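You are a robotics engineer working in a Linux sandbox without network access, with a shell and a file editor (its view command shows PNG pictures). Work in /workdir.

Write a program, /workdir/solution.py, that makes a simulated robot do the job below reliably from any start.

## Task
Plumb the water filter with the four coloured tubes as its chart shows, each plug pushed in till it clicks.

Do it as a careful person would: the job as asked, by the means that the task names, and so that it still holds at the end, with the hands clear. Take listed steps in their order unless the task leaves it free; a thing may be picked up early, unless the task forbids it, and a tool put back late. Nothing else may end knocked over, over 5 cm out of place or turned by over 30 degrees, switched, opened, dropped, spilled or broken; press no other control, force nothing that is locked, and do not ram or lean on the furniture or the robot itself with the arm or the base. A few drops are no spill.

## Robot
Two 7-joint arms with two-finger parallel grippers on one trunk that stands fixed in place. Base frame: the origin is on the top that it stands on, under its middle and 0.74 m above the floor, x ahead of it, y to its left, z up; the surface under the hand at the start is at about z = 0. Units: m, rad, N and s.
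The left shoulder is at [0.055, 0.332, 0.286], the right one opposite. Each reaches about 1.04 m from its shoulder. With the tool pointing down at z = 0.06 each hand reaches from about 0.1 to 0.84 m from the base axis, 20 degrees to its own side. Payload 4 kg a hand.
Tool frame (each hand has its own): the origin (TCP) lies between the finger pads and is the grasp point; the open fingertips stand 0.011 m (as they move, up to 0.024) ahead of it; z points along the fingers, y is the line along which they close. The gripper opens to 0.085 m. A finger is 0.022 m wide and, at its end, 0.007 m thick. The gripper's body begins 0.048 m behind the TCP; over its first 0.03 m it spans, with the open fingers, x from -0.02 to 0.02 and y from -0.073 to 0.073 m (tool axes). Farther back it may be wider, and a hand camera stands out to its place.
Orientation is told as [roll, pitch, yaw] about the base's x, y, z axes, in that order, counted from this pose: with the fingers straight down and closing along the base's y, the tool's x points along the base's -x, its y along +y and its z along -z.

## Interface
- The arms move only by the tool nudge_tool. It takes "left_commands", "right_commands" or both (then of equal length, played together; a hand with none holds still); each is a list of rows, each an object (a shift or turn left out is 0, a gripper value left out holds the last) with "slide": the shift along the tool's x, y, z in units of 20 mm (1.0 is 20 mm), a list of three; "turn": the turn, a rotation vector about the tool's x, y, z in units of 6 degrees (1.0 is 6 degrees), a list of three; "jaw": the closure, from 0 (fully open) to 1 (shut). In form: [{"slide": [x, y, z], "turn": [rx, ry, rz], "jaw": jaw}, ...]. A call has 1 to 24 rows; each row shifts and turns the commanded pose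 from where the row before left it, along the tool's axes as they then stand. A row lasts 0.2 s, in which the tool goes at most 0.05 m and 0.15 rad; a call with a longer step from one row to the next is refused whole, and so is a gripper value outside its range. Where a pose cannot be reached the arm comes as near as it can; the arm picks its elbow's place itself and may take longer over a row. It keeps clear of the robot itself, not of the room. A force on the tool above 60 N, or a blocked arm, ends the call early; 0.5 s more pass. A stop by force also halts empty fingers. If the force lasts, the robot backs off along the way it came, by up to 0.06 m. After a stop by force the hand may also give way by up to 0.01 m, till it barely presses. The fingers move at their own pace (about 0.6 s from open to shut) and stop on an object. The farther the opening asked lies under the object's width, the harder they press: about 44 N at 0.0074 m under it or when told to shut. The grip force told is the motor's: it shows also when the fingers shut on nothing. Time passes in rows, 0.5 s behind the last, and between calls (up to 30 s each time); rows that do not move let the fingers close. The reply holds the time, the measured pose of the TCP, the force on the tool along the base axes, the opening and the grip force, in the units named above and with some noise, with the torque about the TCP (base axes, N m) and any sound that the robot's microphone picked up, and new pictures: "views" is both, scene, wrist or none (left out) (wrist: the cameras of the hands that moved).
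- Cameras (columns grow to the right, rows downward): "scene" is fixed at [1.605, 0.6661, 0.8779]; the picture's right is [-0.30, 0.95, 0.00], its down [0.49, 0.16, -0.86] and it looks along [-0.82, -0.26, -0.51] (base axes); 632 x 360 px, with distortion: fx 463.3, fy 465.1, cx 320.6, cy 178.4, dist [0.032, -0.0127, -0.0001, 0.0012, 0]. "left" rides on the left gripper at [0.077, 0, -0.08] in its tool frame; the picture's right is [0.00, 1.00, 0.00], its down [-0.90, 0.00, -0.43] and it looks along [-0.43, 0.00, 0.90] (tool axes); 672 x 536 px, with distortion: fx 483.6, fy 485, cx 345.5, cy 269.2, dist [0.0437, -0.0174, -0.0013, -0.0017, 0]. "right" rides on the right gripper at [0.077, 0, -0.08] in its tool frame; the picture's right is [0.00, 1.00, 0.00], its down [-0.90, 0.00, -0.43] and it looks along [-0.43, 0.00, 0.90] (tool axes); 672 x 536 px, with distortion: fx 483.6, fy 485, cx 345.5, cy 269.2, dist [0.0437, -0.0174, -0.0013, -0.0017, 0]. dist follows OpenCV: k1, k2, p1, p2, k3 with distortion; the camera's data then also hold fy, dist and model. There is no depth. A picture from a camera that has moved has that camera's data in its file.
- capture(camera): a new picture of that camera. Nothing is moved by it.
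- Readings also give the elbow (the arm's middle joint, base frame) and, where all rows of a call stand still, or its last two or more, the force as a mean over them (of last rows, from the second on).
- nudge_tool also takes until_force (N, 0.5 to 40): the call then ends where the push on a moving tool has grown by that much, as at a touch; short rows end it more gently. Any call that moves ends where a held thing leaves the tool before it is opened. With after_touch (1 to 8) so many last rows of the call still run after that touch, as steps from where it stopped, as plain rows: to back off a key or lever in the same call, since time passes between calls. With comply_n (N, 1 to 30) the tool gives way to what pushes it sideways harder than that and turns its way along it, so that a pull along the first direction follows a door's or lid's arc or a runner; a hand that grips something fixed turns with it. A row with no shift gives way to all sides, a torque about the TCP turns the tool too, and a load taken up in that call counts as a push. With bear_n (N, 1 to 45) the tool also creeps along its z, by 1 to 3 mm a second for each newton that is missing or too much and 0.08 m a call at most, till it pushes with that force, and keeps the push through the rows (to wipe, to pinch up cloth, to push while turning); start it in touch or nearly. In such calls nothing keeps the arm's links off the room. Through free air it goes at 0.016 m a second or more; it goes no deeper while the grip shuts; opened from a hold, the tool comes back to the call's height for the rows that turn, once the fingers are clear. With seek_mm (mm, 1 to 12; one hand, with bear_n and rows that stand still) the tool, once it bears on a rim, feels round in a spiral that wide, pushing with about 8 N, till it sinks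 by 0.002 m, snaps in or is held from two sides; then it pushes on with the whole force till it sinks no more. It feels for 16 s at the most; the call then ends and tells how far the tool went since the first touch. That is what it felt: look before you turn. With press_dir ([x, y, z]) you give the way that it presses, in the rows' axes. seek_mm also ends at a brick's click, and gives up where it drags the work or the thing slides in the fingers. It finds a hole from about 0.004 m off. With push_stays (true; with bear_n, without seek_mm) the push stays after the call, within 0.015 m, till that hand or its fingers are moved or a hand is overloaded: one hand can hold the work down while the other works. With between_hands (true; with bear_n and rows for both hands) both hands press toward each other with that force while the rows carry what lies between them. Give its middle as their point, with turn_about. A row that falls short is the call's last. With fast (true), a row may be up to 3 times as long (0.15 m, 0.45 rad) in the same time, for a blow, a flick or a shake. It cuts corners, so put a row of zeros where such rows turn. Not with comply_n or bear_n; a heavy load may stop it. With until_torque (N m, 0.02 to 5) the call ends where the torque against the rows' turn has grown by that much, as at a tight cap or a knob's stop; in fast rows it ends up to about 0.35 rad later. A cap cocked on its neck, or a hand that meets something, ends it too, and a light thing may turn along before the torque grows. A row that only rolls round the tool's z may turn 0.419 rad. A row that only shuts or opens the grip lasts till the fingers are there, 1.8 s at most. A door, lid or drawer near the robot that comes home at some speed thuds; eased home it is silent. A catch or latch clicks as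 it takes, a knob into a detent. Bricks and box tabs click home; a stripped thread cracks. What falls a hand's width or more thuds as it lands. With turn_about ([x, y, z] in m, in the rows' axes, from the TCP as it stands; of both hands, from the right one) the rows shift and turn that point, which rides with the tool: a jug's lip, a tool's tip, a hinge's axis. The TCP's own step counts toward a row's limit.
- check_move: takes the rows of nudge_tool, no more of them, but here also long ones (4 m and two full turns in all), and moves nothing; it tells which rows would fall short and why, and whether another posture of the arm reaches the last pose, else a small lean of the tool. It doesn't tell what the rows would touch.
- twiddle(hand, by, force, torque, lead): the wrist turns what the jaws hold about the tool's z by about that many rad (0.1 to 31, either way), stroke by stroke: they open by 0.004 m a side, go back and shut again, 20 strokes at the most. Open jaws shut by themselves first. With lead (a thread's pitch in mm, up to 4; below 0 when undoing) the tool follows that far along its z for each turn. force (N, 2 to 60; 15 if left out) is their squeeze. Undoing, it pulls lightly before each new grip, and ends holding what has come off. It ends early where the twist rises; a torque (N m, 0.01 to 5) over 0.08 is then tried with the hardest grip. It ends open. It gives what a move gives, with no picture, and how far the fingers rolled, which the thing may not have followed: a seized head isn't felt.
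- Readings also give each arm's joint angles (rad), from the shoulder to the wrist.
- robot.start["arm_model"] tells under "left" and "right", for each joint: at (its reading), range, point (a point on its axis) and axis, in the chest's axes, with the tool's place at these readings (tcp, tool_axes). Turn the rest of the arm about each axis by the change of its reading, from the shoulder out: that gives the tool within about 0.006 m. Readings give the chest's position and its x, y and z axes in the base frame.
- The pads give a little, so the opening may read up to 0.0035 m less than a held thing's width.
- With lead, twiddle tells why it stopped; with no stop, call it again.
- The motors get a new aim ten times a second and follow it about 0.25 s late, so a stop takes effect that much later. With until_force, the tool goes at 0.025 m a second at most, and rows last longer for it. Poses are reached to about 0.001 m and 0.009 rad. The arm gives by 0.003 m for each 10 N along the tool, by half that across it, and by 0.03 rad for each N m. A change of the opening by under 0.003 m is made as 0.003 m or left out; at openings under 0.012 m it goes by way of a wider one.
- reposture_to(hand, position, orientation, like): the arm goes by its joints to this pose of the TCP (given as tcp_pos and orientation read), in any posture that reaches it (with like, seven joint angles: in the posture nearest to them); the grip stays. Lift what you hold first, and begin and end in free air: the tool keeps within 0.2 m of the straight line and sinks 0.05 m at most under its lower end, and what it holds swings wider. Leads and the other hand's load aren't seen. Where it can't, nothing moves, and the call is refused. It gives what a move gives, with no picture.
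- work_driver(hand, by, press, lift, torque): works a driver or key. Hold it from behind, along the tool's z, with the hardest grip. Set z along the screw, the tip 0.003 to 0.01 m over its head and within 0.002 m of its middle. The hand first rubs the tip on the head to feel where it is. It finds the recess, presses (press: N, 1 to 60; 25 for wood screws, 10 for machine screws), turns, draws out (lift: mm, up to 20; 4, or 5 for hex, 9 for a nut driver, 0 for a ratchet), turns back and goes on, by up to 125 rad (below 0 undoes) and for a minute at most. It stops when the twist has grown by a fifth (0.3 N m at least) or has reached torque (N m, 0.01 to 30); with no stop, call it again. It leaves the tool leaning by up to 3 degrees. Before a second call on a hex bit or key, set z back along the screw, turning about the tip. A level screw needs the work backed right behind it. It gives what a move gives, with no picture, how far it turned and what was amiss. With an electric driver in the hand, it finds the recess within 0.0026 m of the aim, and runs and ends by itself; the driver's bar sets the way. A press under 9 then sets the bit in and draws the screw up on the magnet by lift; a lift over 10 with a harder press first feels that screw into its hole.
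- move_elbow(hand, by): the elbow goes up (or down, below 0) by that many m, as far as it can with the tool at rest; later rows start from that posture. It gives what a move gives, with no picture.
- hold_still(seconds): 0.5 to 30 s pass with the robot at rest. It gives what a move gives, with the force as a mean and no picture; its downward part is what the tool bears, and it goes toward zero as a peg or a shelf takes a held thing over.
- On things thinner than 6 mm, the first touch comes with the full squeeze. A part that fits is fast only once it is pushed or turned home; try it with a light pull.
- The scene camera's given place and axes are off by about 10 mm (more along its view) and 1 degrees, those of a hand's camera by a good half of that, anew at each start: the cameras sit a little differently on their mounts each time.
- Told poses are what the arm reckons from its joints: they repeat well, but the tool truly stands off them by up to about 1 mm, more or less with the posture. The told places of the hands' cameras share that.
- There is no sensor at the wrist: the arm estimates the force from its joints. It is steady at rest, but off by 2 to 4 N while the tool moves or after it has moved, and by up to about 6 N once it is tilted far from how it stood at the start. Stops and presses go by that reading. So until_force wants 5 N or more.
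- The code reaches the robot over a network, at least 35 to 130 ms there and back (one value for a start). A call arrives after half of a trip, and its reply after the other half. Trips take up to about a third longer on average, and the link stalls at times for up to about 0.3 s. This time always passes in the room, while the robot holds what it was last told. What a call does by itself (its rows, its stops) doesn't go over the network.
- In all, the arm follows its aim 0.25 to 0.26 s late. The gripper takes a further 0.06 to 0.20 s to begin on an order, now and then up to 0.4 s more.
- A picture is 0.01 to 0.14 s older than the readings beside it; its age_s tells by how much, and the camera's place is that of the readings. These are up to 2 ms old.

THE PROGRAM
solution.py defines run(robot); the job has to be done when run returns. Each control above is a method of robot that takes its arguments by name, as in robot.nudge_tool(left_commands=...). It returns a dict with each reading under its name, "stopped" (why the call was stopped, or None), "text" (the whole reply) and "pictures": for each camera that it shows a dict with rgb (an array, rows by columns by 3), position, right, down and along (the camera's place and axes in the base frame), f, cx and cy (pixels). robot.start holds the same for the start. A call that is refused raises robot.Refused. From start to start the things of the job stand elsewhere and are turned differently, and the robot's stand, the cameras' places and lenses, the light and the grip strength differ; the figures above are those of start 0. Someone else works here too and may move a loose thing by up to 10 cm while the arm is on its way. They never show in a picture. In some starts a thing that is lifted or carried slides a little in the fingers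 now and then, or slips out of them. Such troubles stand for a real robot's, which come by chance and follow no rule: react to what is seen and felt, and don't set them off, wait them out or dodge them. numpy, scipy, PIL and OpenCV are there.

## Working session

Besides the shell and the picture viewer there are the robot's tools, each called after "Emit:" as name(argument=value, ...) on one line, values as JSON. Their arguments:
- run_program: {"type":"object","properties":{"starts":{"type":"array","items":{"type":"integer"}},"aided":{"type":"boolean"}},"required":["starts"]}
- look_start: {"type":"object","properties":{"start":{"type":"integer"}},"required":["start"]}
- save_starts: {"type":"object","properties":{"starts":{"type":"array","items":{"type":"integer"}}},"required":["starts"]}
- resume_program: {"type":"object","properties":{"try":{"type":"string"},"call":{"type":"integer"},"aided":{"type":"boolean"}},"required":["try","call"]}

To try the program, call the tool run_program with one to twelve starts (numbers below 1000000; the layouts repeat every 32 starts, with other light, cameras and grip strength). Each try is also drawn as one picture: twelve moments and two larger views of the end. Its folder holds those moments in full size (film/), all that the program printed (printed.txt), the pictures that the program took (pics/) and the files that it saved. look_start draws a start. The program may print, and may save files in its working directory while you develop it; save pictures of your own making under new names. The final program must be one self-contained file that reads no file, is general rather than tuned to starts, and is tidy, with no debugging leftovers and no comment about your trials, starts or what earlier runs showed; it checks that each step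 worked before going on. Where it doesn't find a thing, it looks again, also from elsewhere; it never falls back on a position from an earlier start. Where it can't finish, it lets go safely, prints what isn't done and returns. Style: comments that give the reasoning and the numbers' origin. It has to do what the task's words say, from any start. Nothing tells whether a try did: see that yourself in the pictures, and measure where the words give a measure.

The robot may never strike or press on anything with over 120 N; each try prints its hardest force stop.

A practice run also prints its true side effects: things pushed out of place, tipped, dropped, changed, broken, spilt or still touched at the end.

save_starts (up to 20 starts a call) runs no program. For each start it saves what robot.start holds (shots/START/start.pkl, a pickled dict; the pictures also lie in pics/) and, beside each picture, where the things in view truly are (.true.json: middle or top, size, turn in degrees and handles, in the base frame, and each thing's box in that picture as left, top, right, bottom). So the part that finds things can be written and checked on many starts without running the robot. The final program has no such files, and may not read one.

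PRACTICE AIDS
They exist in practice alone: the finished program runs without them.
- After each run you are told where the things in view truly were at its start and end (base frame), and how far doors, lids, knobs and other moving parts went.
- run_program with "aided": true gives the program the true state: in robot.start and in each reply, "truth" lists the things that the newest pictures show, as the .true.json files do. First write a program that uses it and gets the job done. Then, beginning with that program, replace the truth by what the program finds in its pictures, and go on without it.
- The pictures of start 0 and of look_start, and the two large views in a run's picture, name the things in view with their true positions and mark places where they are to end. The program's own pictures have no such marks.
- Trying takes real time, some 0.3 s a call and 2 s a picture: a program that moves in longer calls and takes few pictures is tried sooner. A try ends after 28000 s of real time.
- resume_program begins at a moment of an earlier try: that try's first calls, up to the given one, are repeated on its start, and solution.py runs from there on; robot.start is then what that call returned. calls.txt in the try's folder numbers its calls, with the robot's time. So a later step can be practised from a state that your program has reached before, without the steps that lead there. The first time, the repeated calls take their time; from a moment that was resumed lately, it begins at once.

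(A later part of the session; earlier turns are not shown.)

View /workdir/v/sc0.png

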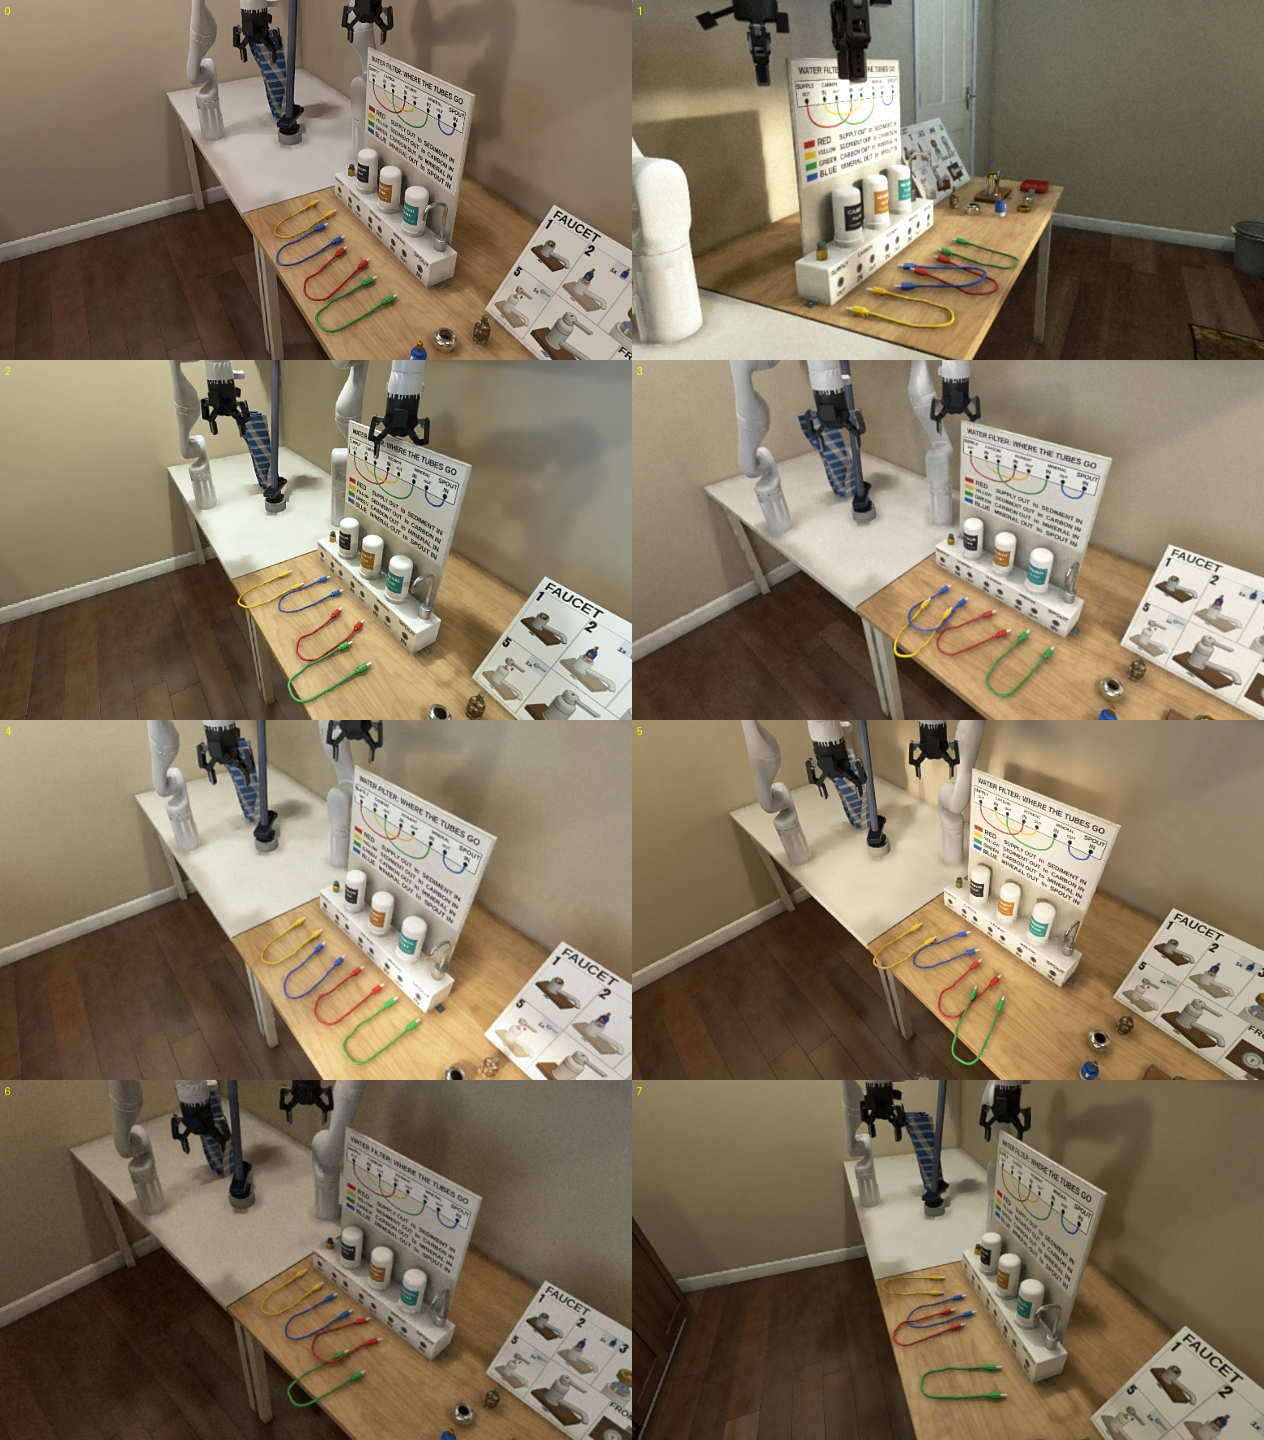

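View /workdir/v/sc1.png

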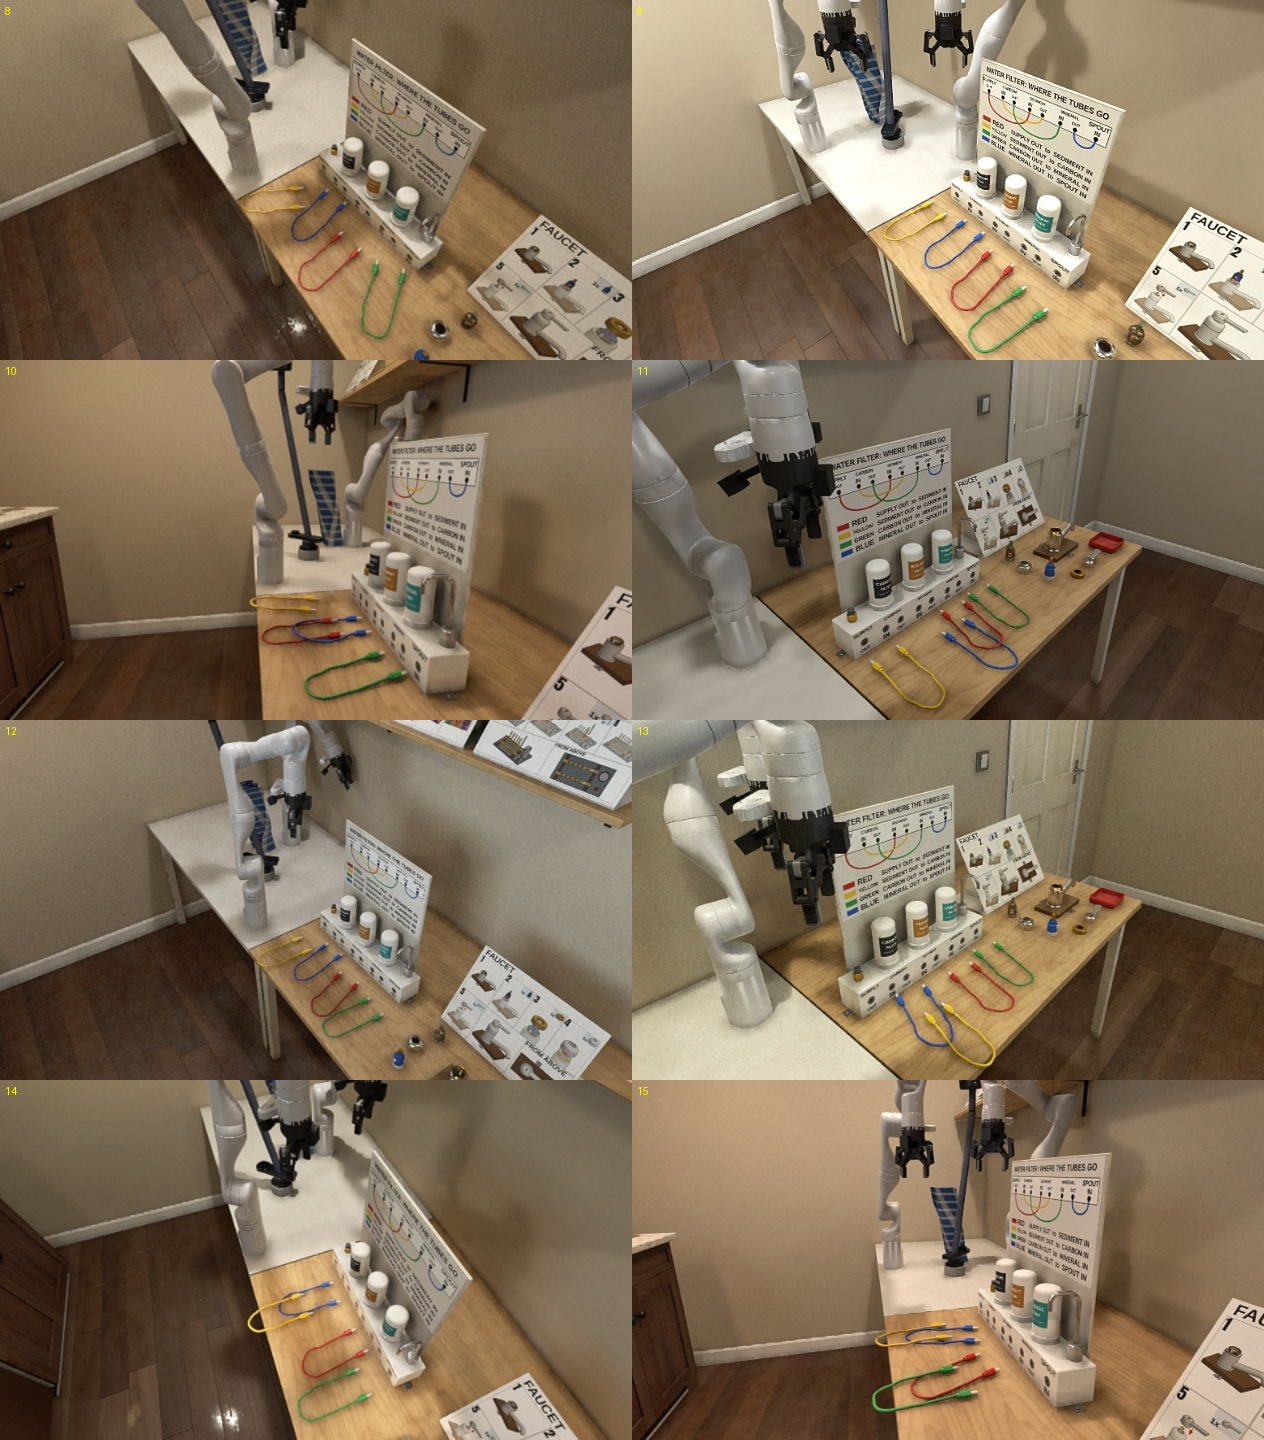

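View /workdir/v/sc2.png

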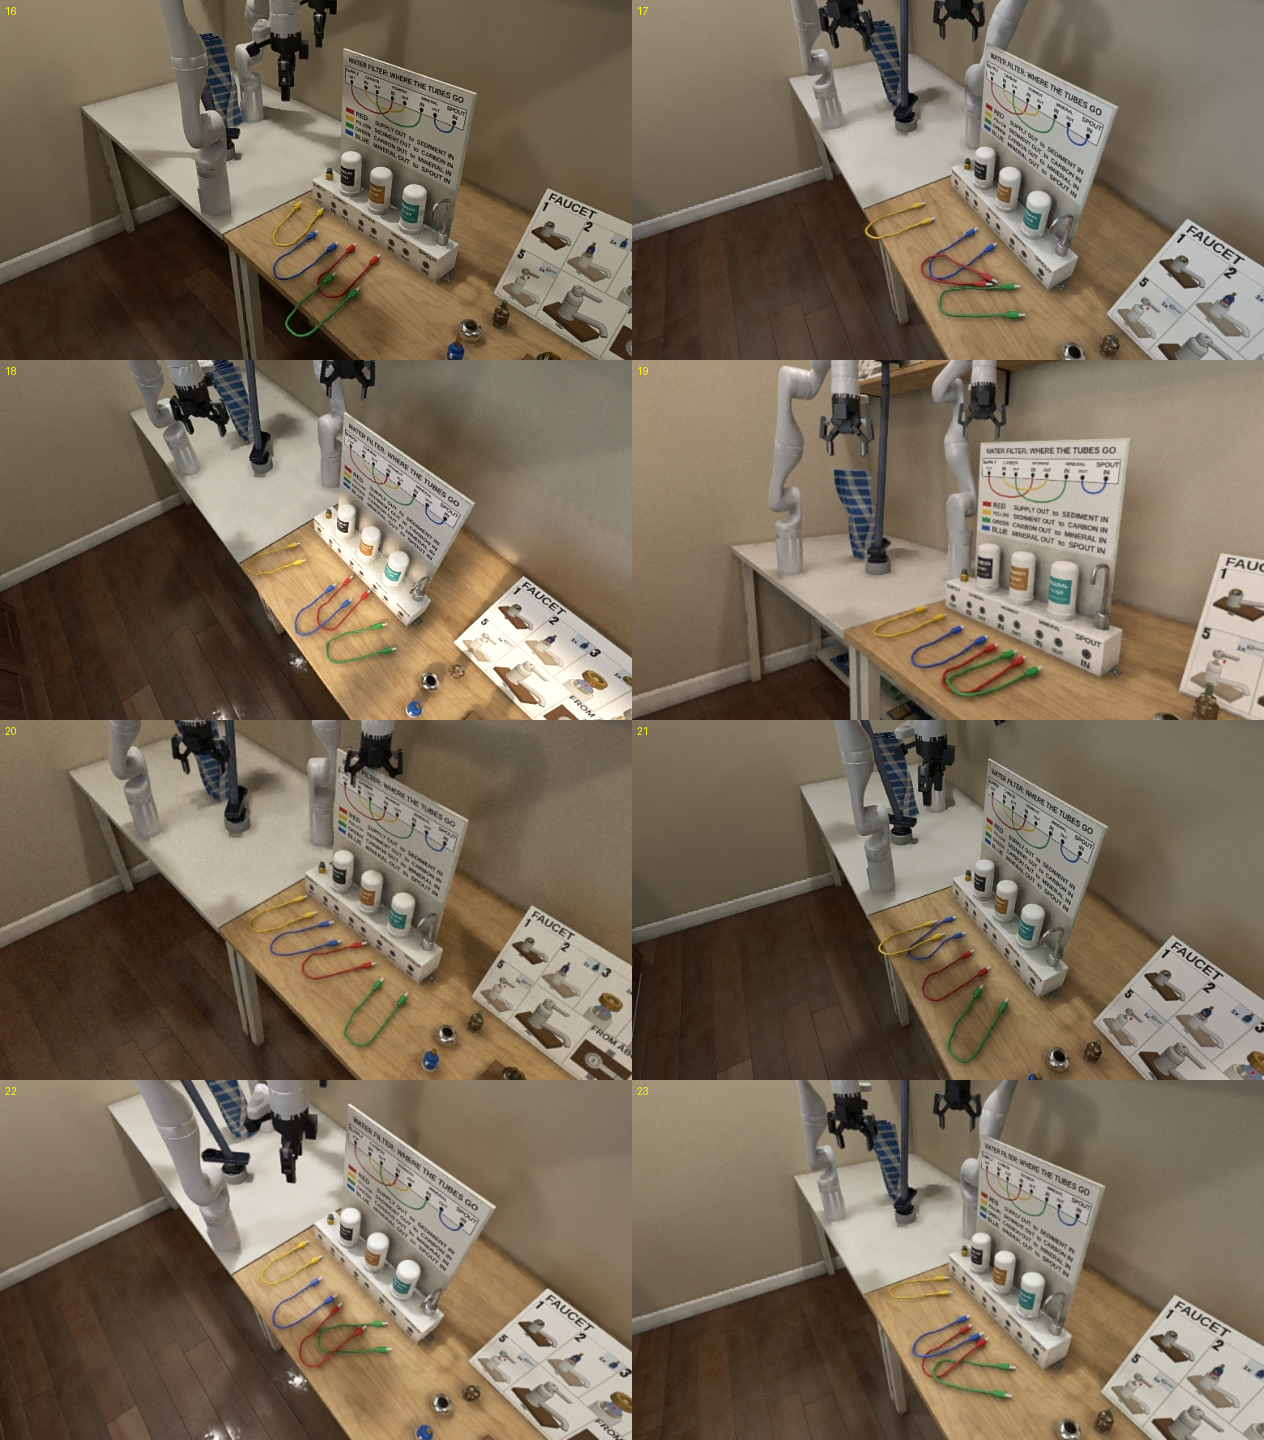

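View /workdir/v/sc3.png

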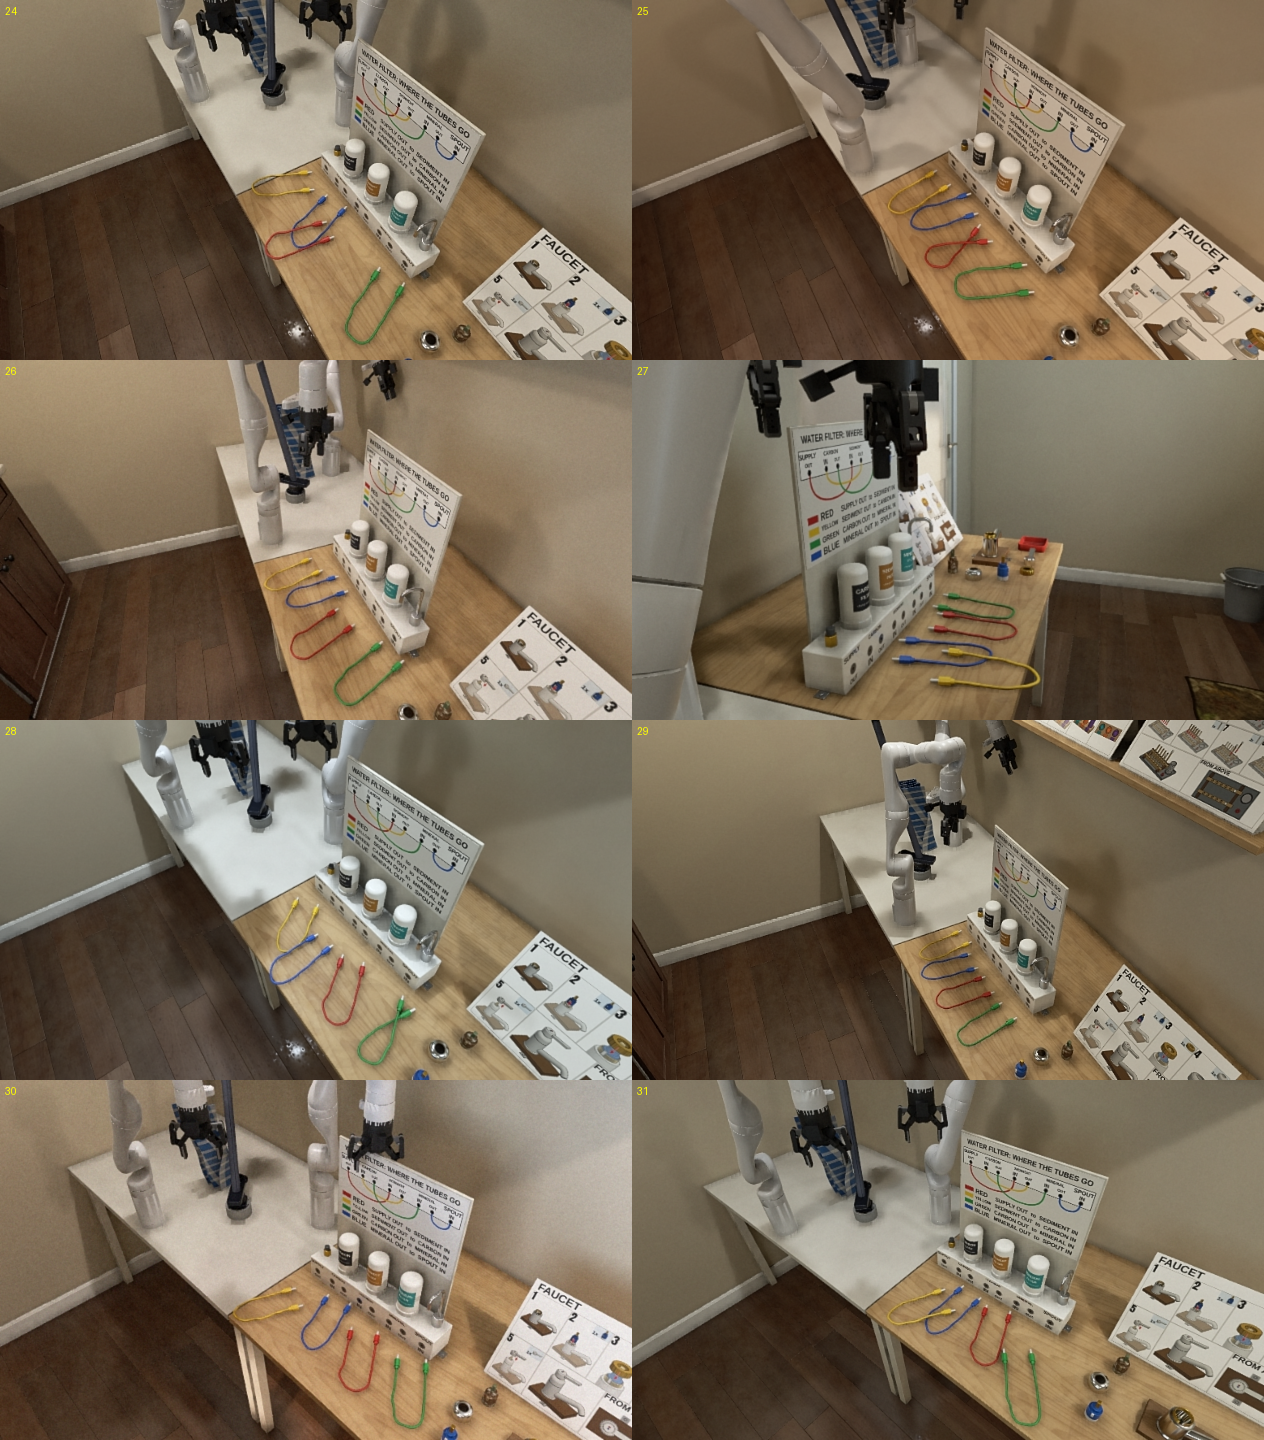

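```bash
cd /workdir; python3 -c "
import json,pickle,numpy as np
for s in range(32):
    d=pickle.load(open(f'shots/{s}/start.pkl','rb'))
    t=json.load(open(f'shots/{s}/pics/000_scene.true.json'))['things']
    print(s,'L',d['left_tcp_pos'],d['left_orientation'],'R',d['right_tcp_pos'],d['right_orientation'],d['chest position'], np.round(d['pictures']['scene']['position'],2))
    print('    ',' '.join(f\"{x['name'][0]}({x['centre'][0]:.2f},{x['centre'][1]:.2f},{x['centre'][2]:.3f};{x.get('yaw')},{x.get('tilt')})\" for x in t if 'plug' in x['name']), set(x['name'] for x in t if 'tube' not in x['name']))
"
python3 -c "
from PIL import Image, ImageDraw
for k in range(2):
    W=Image.new('RGB',(336*6,268*6))
    for i in range(16):
        s=k*16+i
        for j,c in enumerate(['left','right']):
            im=Image.open(f'shots/{s}/pics/000_{c}.png').convert('RGB').resize((336,268))
            ImageDraw.Draw(im).text((5,5),str(s)+c,fill=(255,255,0))
            W.paste(im,(((i%3)*2+j)*336,(i//3)*268))
    W.save(f'v/wr{k}.png')
"
```

```text
0 L [0.2699, 0.3726, 0.5111] [0.0, 0.0, 0.002] R [0.3704, 0.067, 0.4598] [0.002, 0.0, 0.0] [-0.0, 0.0001, 0.2859] [1.6  0.67 0.88]
     r(0.63,0.40,0.008;68.0,90) r(0.66,0.47,0.008;68.0,90) y(0.42,0.25,0.008;61.0,90) y(0.46,0.32,0.008;61.0,90) g(0.72,0.50,0.008;53.0,90) g(0.77,0.56,0.008;53.0,90) b(0.54,0.31,0.008;57.0,90) b(0.58,0.38,0.008;57.0,90) set()
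1 L [0.2595, 0.3797, 0.4599] [0.0, 0.0, 0.0] R [0.3726, 0.0558, 0.4804] [0.0, 0.0, 0.0] [0.0001, 0.0001, 0.2857] [ 0.28 -0.51  0.49]
     r(0.56,0.36,0.008;34.0,90) r(0.63,0.40,0.008;29.0,90) y(0.39,0.25,0.008;49.0,90) y(0.44,0.31,0.008;49.0,90) g(0.66,0.44,0.008;36.0,90) g(0.72,0.49,0.008;36.0,90) b(0.51,0.31,0.008;69.0,89) b(0.54,0.40,0.008;64.0,90) set()
2 L [0.4586, 0.5346, 0.4592] [-0.002, 0.001, 0.0] R [0.376, 0.021, 0.4608] [0.002, 0.0, -0.002] [0.0, 0.0002, 0.2859] [1.3  0.54 0.74]
     r(0.60,0.42,0.008;66.0,90) r(0.64,0.50,0.008;66.0,90) y(0.47,0.21,0.008;49.0,90) y(0.52,0.27,0.008;49.0,90) g(0.72,0.47,0.008;46.0,90) g(0.77,0.53,0.008;46.0,90) b(0.46,0.35,0.008;45.0,90) b(0.52,0.41,0.008;45.0,90) set()
3 L [0.2714, 0.3713, 0.4599] [0.0, 0.0, 0.0] R [0.3726, 0.0489, 0.4604] [0.001, 0.0, 0.0] [0.0001, -0.0, 0.2859] [1.3  0.29 0.81]
     r(0.60,0.45,0.008;21.0,90) r(0.67,0.48,0.008;21.0,90) y(0.54,0.26,0.008;55.0,90) y(0.58,0.32,0.008;55.0,90) g(0.68,0.54,0.008;41.0,90) g(0.74,0.59,0.008;41.0,90) b(0.48,0.32,0.008;39.0,90) b(0.54,0.37,0.008;40.0,90) set()
4 L [0.2646, 0.3758, 0.5048] [0.0, 0.001, 0.002] R [0.3723, 0.0555, 0.4602] [0.002, 0.0, -0.002] [-0.0002, 0.0, 0.2859] [1.24 0.47 0.88]
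     r(0.59,0.46,0.008;50.0,90) r(0.65,0.52,0.008;50.0,90) y(0.43,0.24,0.008;56.0,90) y(0.47,0.31,0.008;56.0,90) g(0.68,0.56,0.008;46.0,90) g(0.74,0.61,0.008;46.0,90) b(0.53,0.33,0.008;59.0,90) b(0.57,0.40,0.008;59.0,90) set()
5 L [0.2545, 0.2768, 0.4598] [0.0, 0.0, -0.002] R [0.3751, 0.0271, 0.4599] [0.0, 0.0, 0.0] [-0.0001, -0.0, 0.2858] [1.23 0.33 0.9 ]
     r(0.62,0.40,0.008;44.0,90) r(0.68,0.46,0.008;45.0,90) y(0.46,0.20,0.008;40.0,90) y(0.52,0.25,0.008;40.0,90) g(0.72,0.39,0.008;66.0,87) g(0.75,0.47,0.008;64.0,90) b(0.49,0.36,0.008;19.0,90) b(0.57,0.39,0.008;19.0,90) set()
6 L [0.2543, 0.2777, 0.4887] [0.0, 0.0, 0.0] R [0.3765, 0.0106, 0.4606] [0.002, -0.002, 0.0] [-0.0, -0.0001, 0.2859] [1.47 0.37 1.15]
     r(0.57,0.46,0.008;24.0,90) r(0.64,0.49,0.008;24.0,90) y(0.38,0.26,0.008;46.0,90) y(0.44,0.32,0.008;46.0,90) g(0.69,0.40,0.008;35.0,90) g(0.76,0.44,0.008;35.0,90) b(0.48,0.36,0.008;38.0,90) b(0.55,0.41,0.008;38.0,90) set()
7 L [0.2564, 0.3817, 0.46] [0.0, 0.0, 0.0] R [0.3737, 0.0413, 0.4599] [0.0, 0.0, 0.002] [0.0002, 0.0, 0.2859] [1.24 0.67 0.78]
     r(0.57,0.35,0.008;46.0,89) r(0.61,0.40,0.008;49.0,90) y(0.43,0.24,0.008;24.0,90) y(0.51,0.27,0.008;24.0,90) g(0.70,0.54,0.008;27.0,90) g(0.77,0.58,0.008;27.0,90) b(0.49,0.35,0.008;44.0,90) b(0.55,0.41,0.008;46.0,90) set()
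8 L [0.3637, 0.2578, 0.3903] [-0.134, -0.483, 0.033] R [0.2505, -0.2805, 0.502] [0.0, 0.0, 0.0] [-0.0001, -0.0001, 0.2858] [ 0.49 -1.14  1.02]
     r(0.44,-0.59,0.008;-37.0,90) r(0.50,-0.63,0.008;-37.0,90) y(0.27,-0.42,0.008;-75.0,90) y(0.29,-0.50,0.008;-75.0,90) g(0.57,-0.67,0.008;-11.0,90) g(0.64,-0.69,0.008;-11.0,90) b(0.37,-0.43,0.008;-32.0,90) b(0.44,-0.47,0.008;-32.0,90) set()
9 L [0.2447, 0.286, 0.4598] [0.0, 0.0, 0.0] R [0.3759, 0.0172, 0.4869] [0.0, 0.0, -0.002] [-0.0002, -0.0001, 0.2857] [1.29 0.42 0.84]
     r(0.60,0.43,0.008;54.0,90) r(0.65,0.49,0.008;54.0,90) y(0.39,0.22,0.008;43.0,90) y(0.45,0.27,0.008;43.0,90) g(0.72,0.52,0.008;40.0,90) g(0.78,0.57,0.008;40.0,90) b(0.48,0.34,0.008;51.0,90) b(0.53,0.41,0.008;51.0,90) set()
10 L [0.364, 0.2578, 0.3904] [0.0, -0.002, 0.002] R [0.2395, -0.2906, 0.5066] [0.0, 0.0, 0.002] [0.0, -0.0001, 0.2858] [ 0.85 -1.23  0.45]
     r(0.41,-0.49,0.008;-43.0,90) r(0.47,-0.54,0.008;-43.0,90) y(0.29,-0.39,0.008;-65.0,90) y(0.32,-0.46,0.008;-65.0,90) g(0.59,-0.57,0.008;-31.0,90) g(0.66,-0.61,0.008;-31.0,90) b(0.46,-0.43,0.008;-46.0,90) b(0.52,-0.49,0.008;-45.0,90) set()
11 L [0.2728, 0.3706, 0.4597] [0.0, -0.001, 0.0] R [0.3704, 0.0649, 0.4594] [-0.002, 0.0, 0.0] [-0.0, -0.0001, 0.2857] [ 0.58 -0.47  0.73]
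     r(0.58,0.46,0.008;32.0,90) r(0.65,0.50,0.008;32.0,90) y(0.40,0.27,0.008;41.0,90) y(0.46,0.32,0.008;41.0,90) g(0.67,0.55,0.008;33.0,90) g(0.73,0.59,0.008;33.0,90) b(0.59,0.37,0.008;44.0,90) b(0.64,0.42,0.008;44.0,90) set()
12 L [0.364, 0.258, 0.3901] [-0.134, -0.483, 0.033] R [0.258, -0.3805, 0.5108] [0.0, 0.0, 0.0] [-0.0001, 0.0002, 0.2859] [ 0.59 -1.81  1.36]
     r(0.45,-0.58,0.008;-27.0,90) r(0.52,-0.61,0.008;-27.0,90) y(0.25,-0.41,0.008;-50.0,90) y(0.30,-0.47,0.008;-50.0,90) g(0.56,-0.68,0.008;-50.0,90) g(0.61,-0.74,0.008;-50.0,90) b(0.37,-0.43,0.008;-35.0,90) b(0.43,-0.48,0.008;-35.0,90) set()
13 L [0.2572, 0.2742, 0.4597] [0.0, 0.0, 0.0] R [0.369, 0.0711, 0.4602] [0.0, -0.002, 0.002] [-0.0002, 0.0002, 0.2858] [ 0.55 -0.47  0.74]
     r(0.59,0.44,0.008;33.0,90) r(0.66,0.48,0.008;33.0,90) y(0.52,0.28,0.008;30.0,87) y(0.56,0.31,0.008;39.0,90) g(0.67,0.55,0.008;29.0,90) g(0.74,0.58,0.008;29.0,90) b(0.44,0.35,0.008;25.0,90) b(0.51,0.39,0.008;25.0,90) set()
14 L [0.3703, -0.0649, 0.4599] [0.002, 0.0, -0.002] R [0.2964, -0.3516, 0.4843] [0.0, 0.0, 0.0] [-0.0001, 0.0002, 0.2859] [ 0.64 -0.97  1.03]
     r(0.53,-0.52,0.008;-39.0,90) r(0.60,-0.57,0.008;-39.0,90) y(0.32,-0.47,0.008;-44.0,87) y(0.38,-0.52,0.008;-44.0,90) g(0.59,-0.64,0.008;-43.0,90) g(0.65,-0.69,0.008;-43.0,90) b(0.39,-0.38,0.008;-48.0,90) b(0.45,-0.44,0.008;-49.0,90) set()
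15 L [0.2414, 0.2886, 0.4812] [0.0, 0.0, 0.0] R [0.3712, 0.0621, 0.4603] [0.002, -0.002, -0.002] [-0.0, -0.0001, 0.2859] [1.3  0.77 0.47]
     r(0.62,0.42,0.008;63.0,90) r(0.66,0.49,0.008;63.0,90) y(0.51,0.24,0.008;47.0,90) y(0.57,0.30,0.008;47.0,86) g(0.70,0.40,0.008;54.0,86) g(0.76,0.48,0.008;45.0,90) b(0.48,0.34,0.008;32.0,90) b(0.55,0.38,0.008;32.0,90) set()
16 L [0.3755, -0.0234, 0.4597] [0.0, 0.0, 0.0] R [0.3209, -0.4395, 0.4602] [0.0, -0.002, -0.006] [0.0001, -0.0001, 0.2858] [ 0.46 -1.55  0.93]
     r(0.50,-0.51,0.008;-34.0,90) r(0.56,-0.56,0.008;-34.0,90) y(0.32,-0.31,0.008;-23.0,90) y(0.40,-0.34,0.008;-23.0,90) g(0.44,-0.63,0.008;-38.0,88) g(0.50,-0.68,0.008;-38.0,90) b(0.38,-0.46,0.008;-38.0,90) b(0.44,-0.51,0.008;-38.0,90) set()
17 L [0.2377, 0.2924, 0.4904] [-0.002, -0.002, 0.001] R [0.3765, 0.0133, 0.4861] [0.0, 0.0, -0.002] [0.0, -0.0, 0.2858] [1.28 0.53 0.83]
     r(0.70,0.49,0.008;-16.0,87) r(0.73,0.48,0.008;11.0,90) y(0.48,0.21,0.008;40.0,90) y(0.54,0.27,0.008;40.0,90) g(0.71,0.55,0.008;17.0,90) g(0.79,0.57,0.008;13.0,90) b(0.55,0.41,0.008;52.0,90) b(0.60,0.48,0.008;52.0,90) set()
18 L [0.2508, 0.3854, 0.521] [0.0, 0.0, 0.0] R [0.376, 0.0023, 0.4601] [0.002, 0.0, 0.002] [-0.0001, -0.0001, 0.2859] [1.11 0.42 1.02]
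     r(0.56,0.45,0.008;54.0,90) r(0.60,0.51,0.008;54.0,90) y(0.43,0.23,0.008;27.0,90) y(0.50,0.26,0.008;27.0,90) g(0.71,0.56,0.008;21.0,90) g(0.78,0.59,0.008;21.0,90) b(0.59,0.39,0.008;48.0,90) b(0.64,0.45,0.008;49.0,88) set()
19 L [0.2492, 0.3868, 0.5228] [0.0, 0.0, 0.004] R [0.3762, 0.0096, 0.46] [0.0, 0.0, -0.002] [0.0, -0.0001, 0.2858] [1.43 0.35 0.43]
     r(0.61,0.42,0.008;47.0,90) r(0.66,0.48,0.008;48.0,90) y(0.39,0.23,0.008;48.0,90) y(0.44,0.29,0.008;48.0,90) g(0.63,0.46,0.008;37.0,90) g(0.70,0.51,0.008;38.0,90) b(0.52,0.34,0.008;51.0,90) b(0.57,0.40,0.008;51.0,90) set()
20 L [0.4024, 0.4808, 0.4602] [0.0, 0.0, 0.0] R [0.3748, 0.0328, 0.46] [0.0, 0.0, 0.0] [-0.0002, -0.0, 0.2858] [1.51 0.4  1.14]
     r(0.57,0.48,0.008;20.0,90) r(0.65,0.51,0.008;20.0,90) y(0.39,0.28,0.008;30.0,90) y(0.46,0.32,0.008;30.0,90) g(0.71,0.54,0.008;56.0,90) g(0.76,0.60,0.008;56.0,90) b(0.49,0.38,0.008;22.0,90) b(0.57,0.41,0.008;22.0,90) set()
21 L [0.3637, 0.2576, 0.4602] [-0.135, -0.484, 0.033] R [0.3129, -0.4445, 0.4601] [0.0, 0.0, 0.0] [0.0, 0.0002, 0.2856] [ 0.59 -1.24  0.85]
     r(0.46,-0.57,0.008;-38.0,90) r(0.52,-0.62,0.008;-38.0,90) y(0.30,-0.48,0.008;-50.0,90) y(0.34,-0.53,0.008;-43.0,87) g(0.52,-0.69,0.008;-16.0,90) g(0.59,-0.72,0.008;-16.0,90) b(0.36,-0.44,0.008;-50.0,90) b(0.41,-0.50,0.008;-51.0,90) set()
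22 L [0.3747, -0.0335, 0.4596] [0.0, -0.002, -0.002] R [0.3506, -0.416, 0.4599] [0.0, -0.002, -0.002] [-0.0001, -0.0001, 0.2857] [ 0.49 -1.04  1.  ]
     r(0.47,-0.55,0.008;-35.0,90) r(0.55,-0.61,0.008;-45.0,87) y(0.33,-0.31,0.008;-47.0,90) y(0.39,-0.37,0.008;-47.0,90) g(0.61,-0.58,0.008;-80.0,90) g(0.62,-0.66,0.008;-79.0,90) b(0.40,-0.46,0.008;-47.0,90) b(0.45,-0.52,0.008;-47.0,90) set()
23 L [0.2325, 0.2957, 0.4987] [-0.002, 0.0, 0.0] R [0.3761, 0.0132, 0.46] [0.0, 0.0, 0.0] [-0.0001, -0.0001, 0.2858] [1.3  0.52 0.79]
     r(0.61,0.42,0.008;52.0,90) r(0.65,0.47,0.008;57.0,86) y(0.39,0.28,0.008;22.0,90) y(0.47,0.31,0.008;22.0,90) g(0.72,0.55,0.008;7.0,90) g(0.80,0.55,0.008;3.0,90) b(0.57,0.40,0.008;44.0,90) b(0.63,0.45,0.008;43.0,90) set()
24 L [0.2469, 0.284, 0.4604] [0.0, 0.0, 0.002] R [0.3737, 0.0442, 0.4607] [0.001, -0.002, 0.0] [0.0, 0.0001, 0.2857] [1.17 0.5  0.98]
     r(0.58,0.35,0.008;30.0,86) r(0.63,0.38,0.008;37.0,90) y(0.38,0.25,0.008;20.0,90) y(0.46,0.27,0.008;20.0,90) g(0.71,0.55,0.008;68.0,90) g(0.74,0.62,0.008;68.0,90) b(0.48,0.34,0.008;62.0,90) b(0.52,0.41,0.008;64.0,90) set()
25 L [0.3706, -0.0668, 0.4597] [0.0, 0.0, 0.002] R [0.2386, -0.2907, 0.5046] [0.0, 0.0, 0.0] [-0.0, 0.0003, 0.2858] [ 0.53 -1.09  0.99]
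     r(0.50,-0.53,0.010;153.0,99) r(0.54,-0.56,0.008;104.0,90) y(0.32,-0.33,0.008;-42.0,90) y(0.38,-0.39,0.008;-43.0,90) g(0.64,-0.62,0.008;-73.0,90) g(0.66,-0.69,0.008;-73.0,90) b(0.45,-0.40,0.008;-58.0,90) b(0.48,-0.48,0.008;-59.0,90) set()
26 L [0.3636, 0.2573, 0.4604] [-0.134, -0.485, 0.031] R [0.3163, -0.442, 0.4603] [0.0, 0.0, 0.0] [-0.0, 0.0001, 0.2857] [ 0.69 -1.25  0.86]
     r(0.45,-0.60,0.008;-28.0,90) r(0.52,-0.64,0.008;-28.0,90) y(0.26,-0.41,0.008;-34.0,90) y(0.32,-0.45,0.008;-34.0,90) g(0.62,-0.66,0.008;-27.0,90) g(0.69,-0.70,0.008;-27.0,90) b(0.39,-0.45,0.008;-44.0,90) b(0.45,-0.51,0.008;-44.0,90) set()
27 L [0.2612, 0.2709, 0.5059] [0.0, 0.0, 0.0] R [0.3731, 0.0495, 0.4602] [0.002, -0.002, -0.002] [0.0, -0.0001, 0.2858] [ 0.19 -0.46  0.55]
     r(0.61,0.44,0.008;49.0,90) r(0.66,0.50,0.008;49.0,90) y(0.53,0.24,0.008;57.0,90) y(0.59,0.33,0.008;46.0,86) g(0.67,0.55,0.008;43.0,90) g(0.73,0.60,0.008;43.0,90) b(0.49,0.35,0.008;58.0,90) b(0.53,0.42,0.008;59.0,90) set()
28 L [0.2547, 0.2773, 0.4604] [-0.003, 0.0, 0.0] R [0.3715, 0.0623, 0.4601] [0.003, -0.002, 0.0] [-0.0001, 0.0001, 0.2857] [1.17 0.45 0.99]
     r(0.64,0.42,0.008;78.0,90) r(0.65,0.49,0.008;83.0,90) y(0.43,0.24,0.008;78.0,90) y(0.45,0.32,0.008;79.0,90) g(0.74,0.61,0.008;-104.0,88) g(0.77,0.63,0.010;-146.0,99) b(0.56,0.32,0.008;44.0,86) b(0.60,0.38,0.008;50.0,90) set()
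29 L [0.3638, 0.2578, 0.4829] [-0.134, -0.482, 0.033] R [0.283, -0.3625, 0.4831] [0.0, 0.0, 0.0] [0.0, -0.0, 0.2859] [ 0.78 -1.77  1.38]
     r(0.46,-0.57,0.008;-49.0,90) r(0.51,-0.63,0.008;-49.0,90) y(0.30,-0.35,0.008;-41.0,90) y(0.36,-0.40,0.008;-40.0,90) g(0.56,-0.67,0.008;-37.0,90) g(0.62,-0.72,0.008;-37.0,90) b(0.38,-0.47,0.008;-55.0,90) b(0.42,-0.53,0.008;-55.0,90) set()
30 L [0.4052, 0.4784, 0.4599] [0.0, 0.0, 0.0] R [0.3759, 0.0117, 0.4822] [0.0, 0.0, 0.0] [-0.0001, 0.0, 0.2856] [1.52 0.35 1.16]
     r(0.61,0.42,0.008;78.0,90) r(0.62,0.50,0.008;78.0,90) y(0.43,0.23,0.008;20.0,90) y(0.50,0.25,0.008;20.0,90) g(0.71,0.55,0.008;80.0,90) g(0.72,0.63,0.008;80.0,90) b(0.47,0.35,0.008;63.0,90) b(0.51,0.42,0.008;63.0,90) set()
31 L [0.2552, 0.2763, 0.4599] [0.0, 0.0, 0.0] R [0.3766, 0.0084, 0.4599] [0.0, 0.0, 0.0] [-0.0, -0.0, 0.2858] [1.25 0.27 0.9 ]
     r(0.58,0.44,0.008;65.0,90) r(0.62,0.51,0.008;65.0,90) y(0.48,0.29,0.008;17.0,90) y(0.57,0.32,0.008;11.0,86) g(0.75,0.47,0.008;83.0,90) g(0.76,0.55,0.008;83.0,90) b(0.48,0.36,0.008;41.0,90) b(0.54,0.41,0.008;41.0,90) set()
```

View /workdir/v/wr0.png

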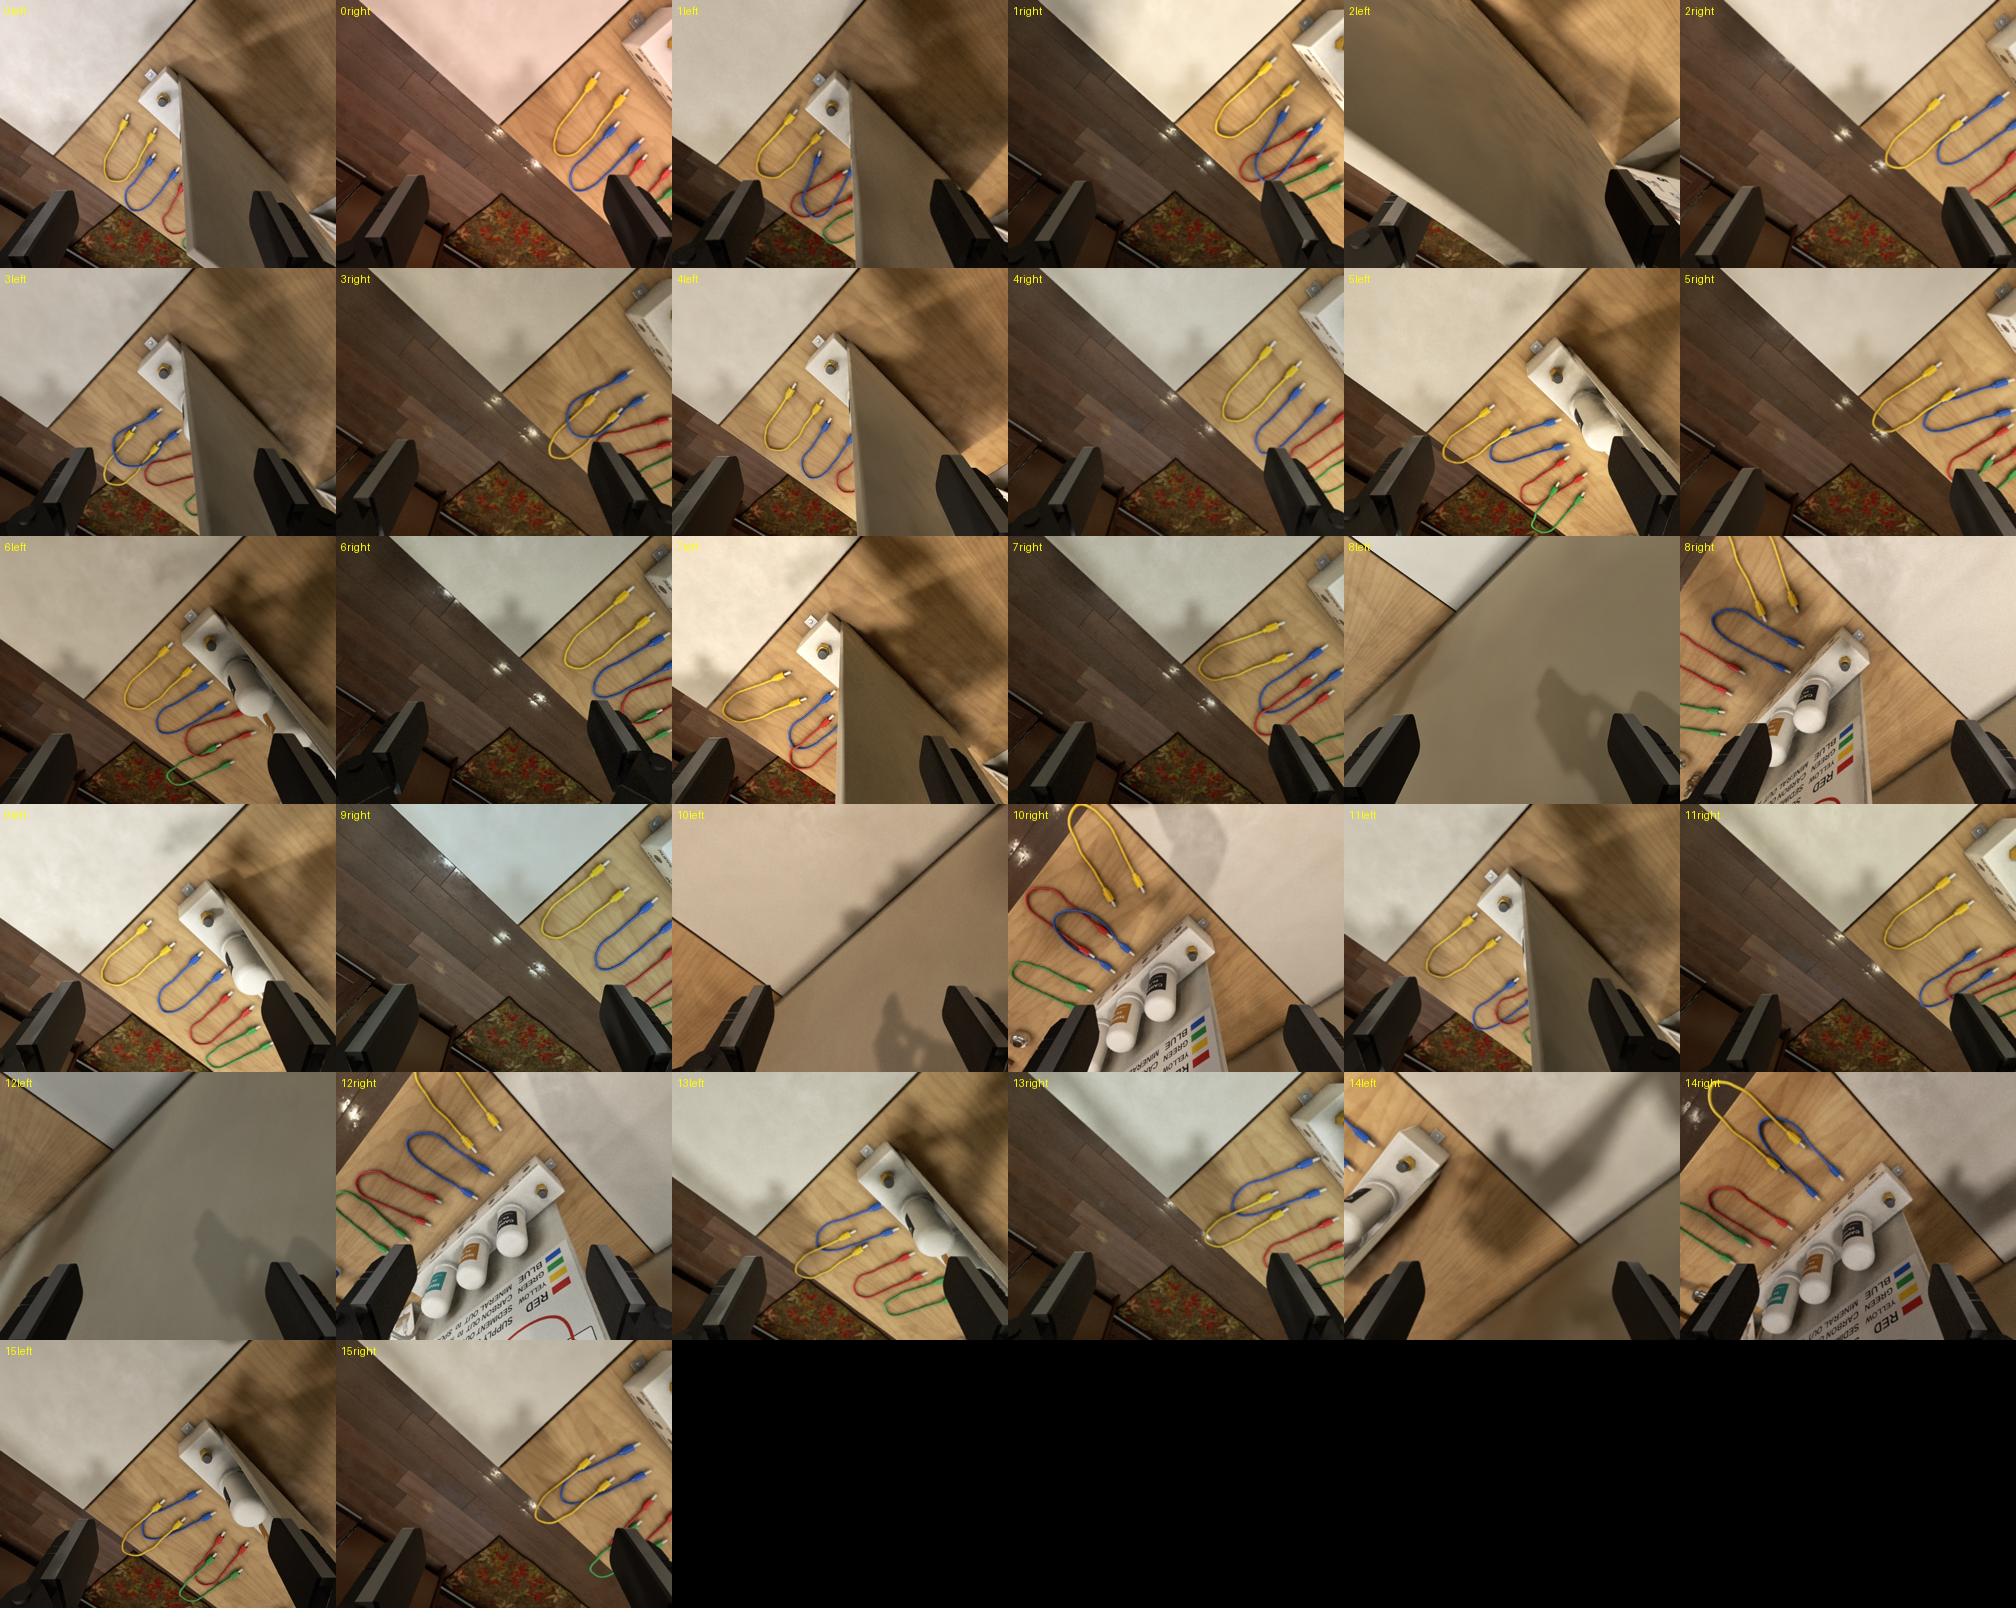

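```bash
cd /workdir; python3 -c "
from PIL import Image
im=Image.open('shots/19/pics/000_scene.png').crop((280,60,520,340)).resize((960,1120),Image.LANCZOS); im.save('v/a.png')
im=Image.open('shots/0/pics/000_scene.png').crop((260,40,500,340)).resize((960,1200),Image.LANCZOS); im.save('v/b.png')
"
```

```text
(no output)
```

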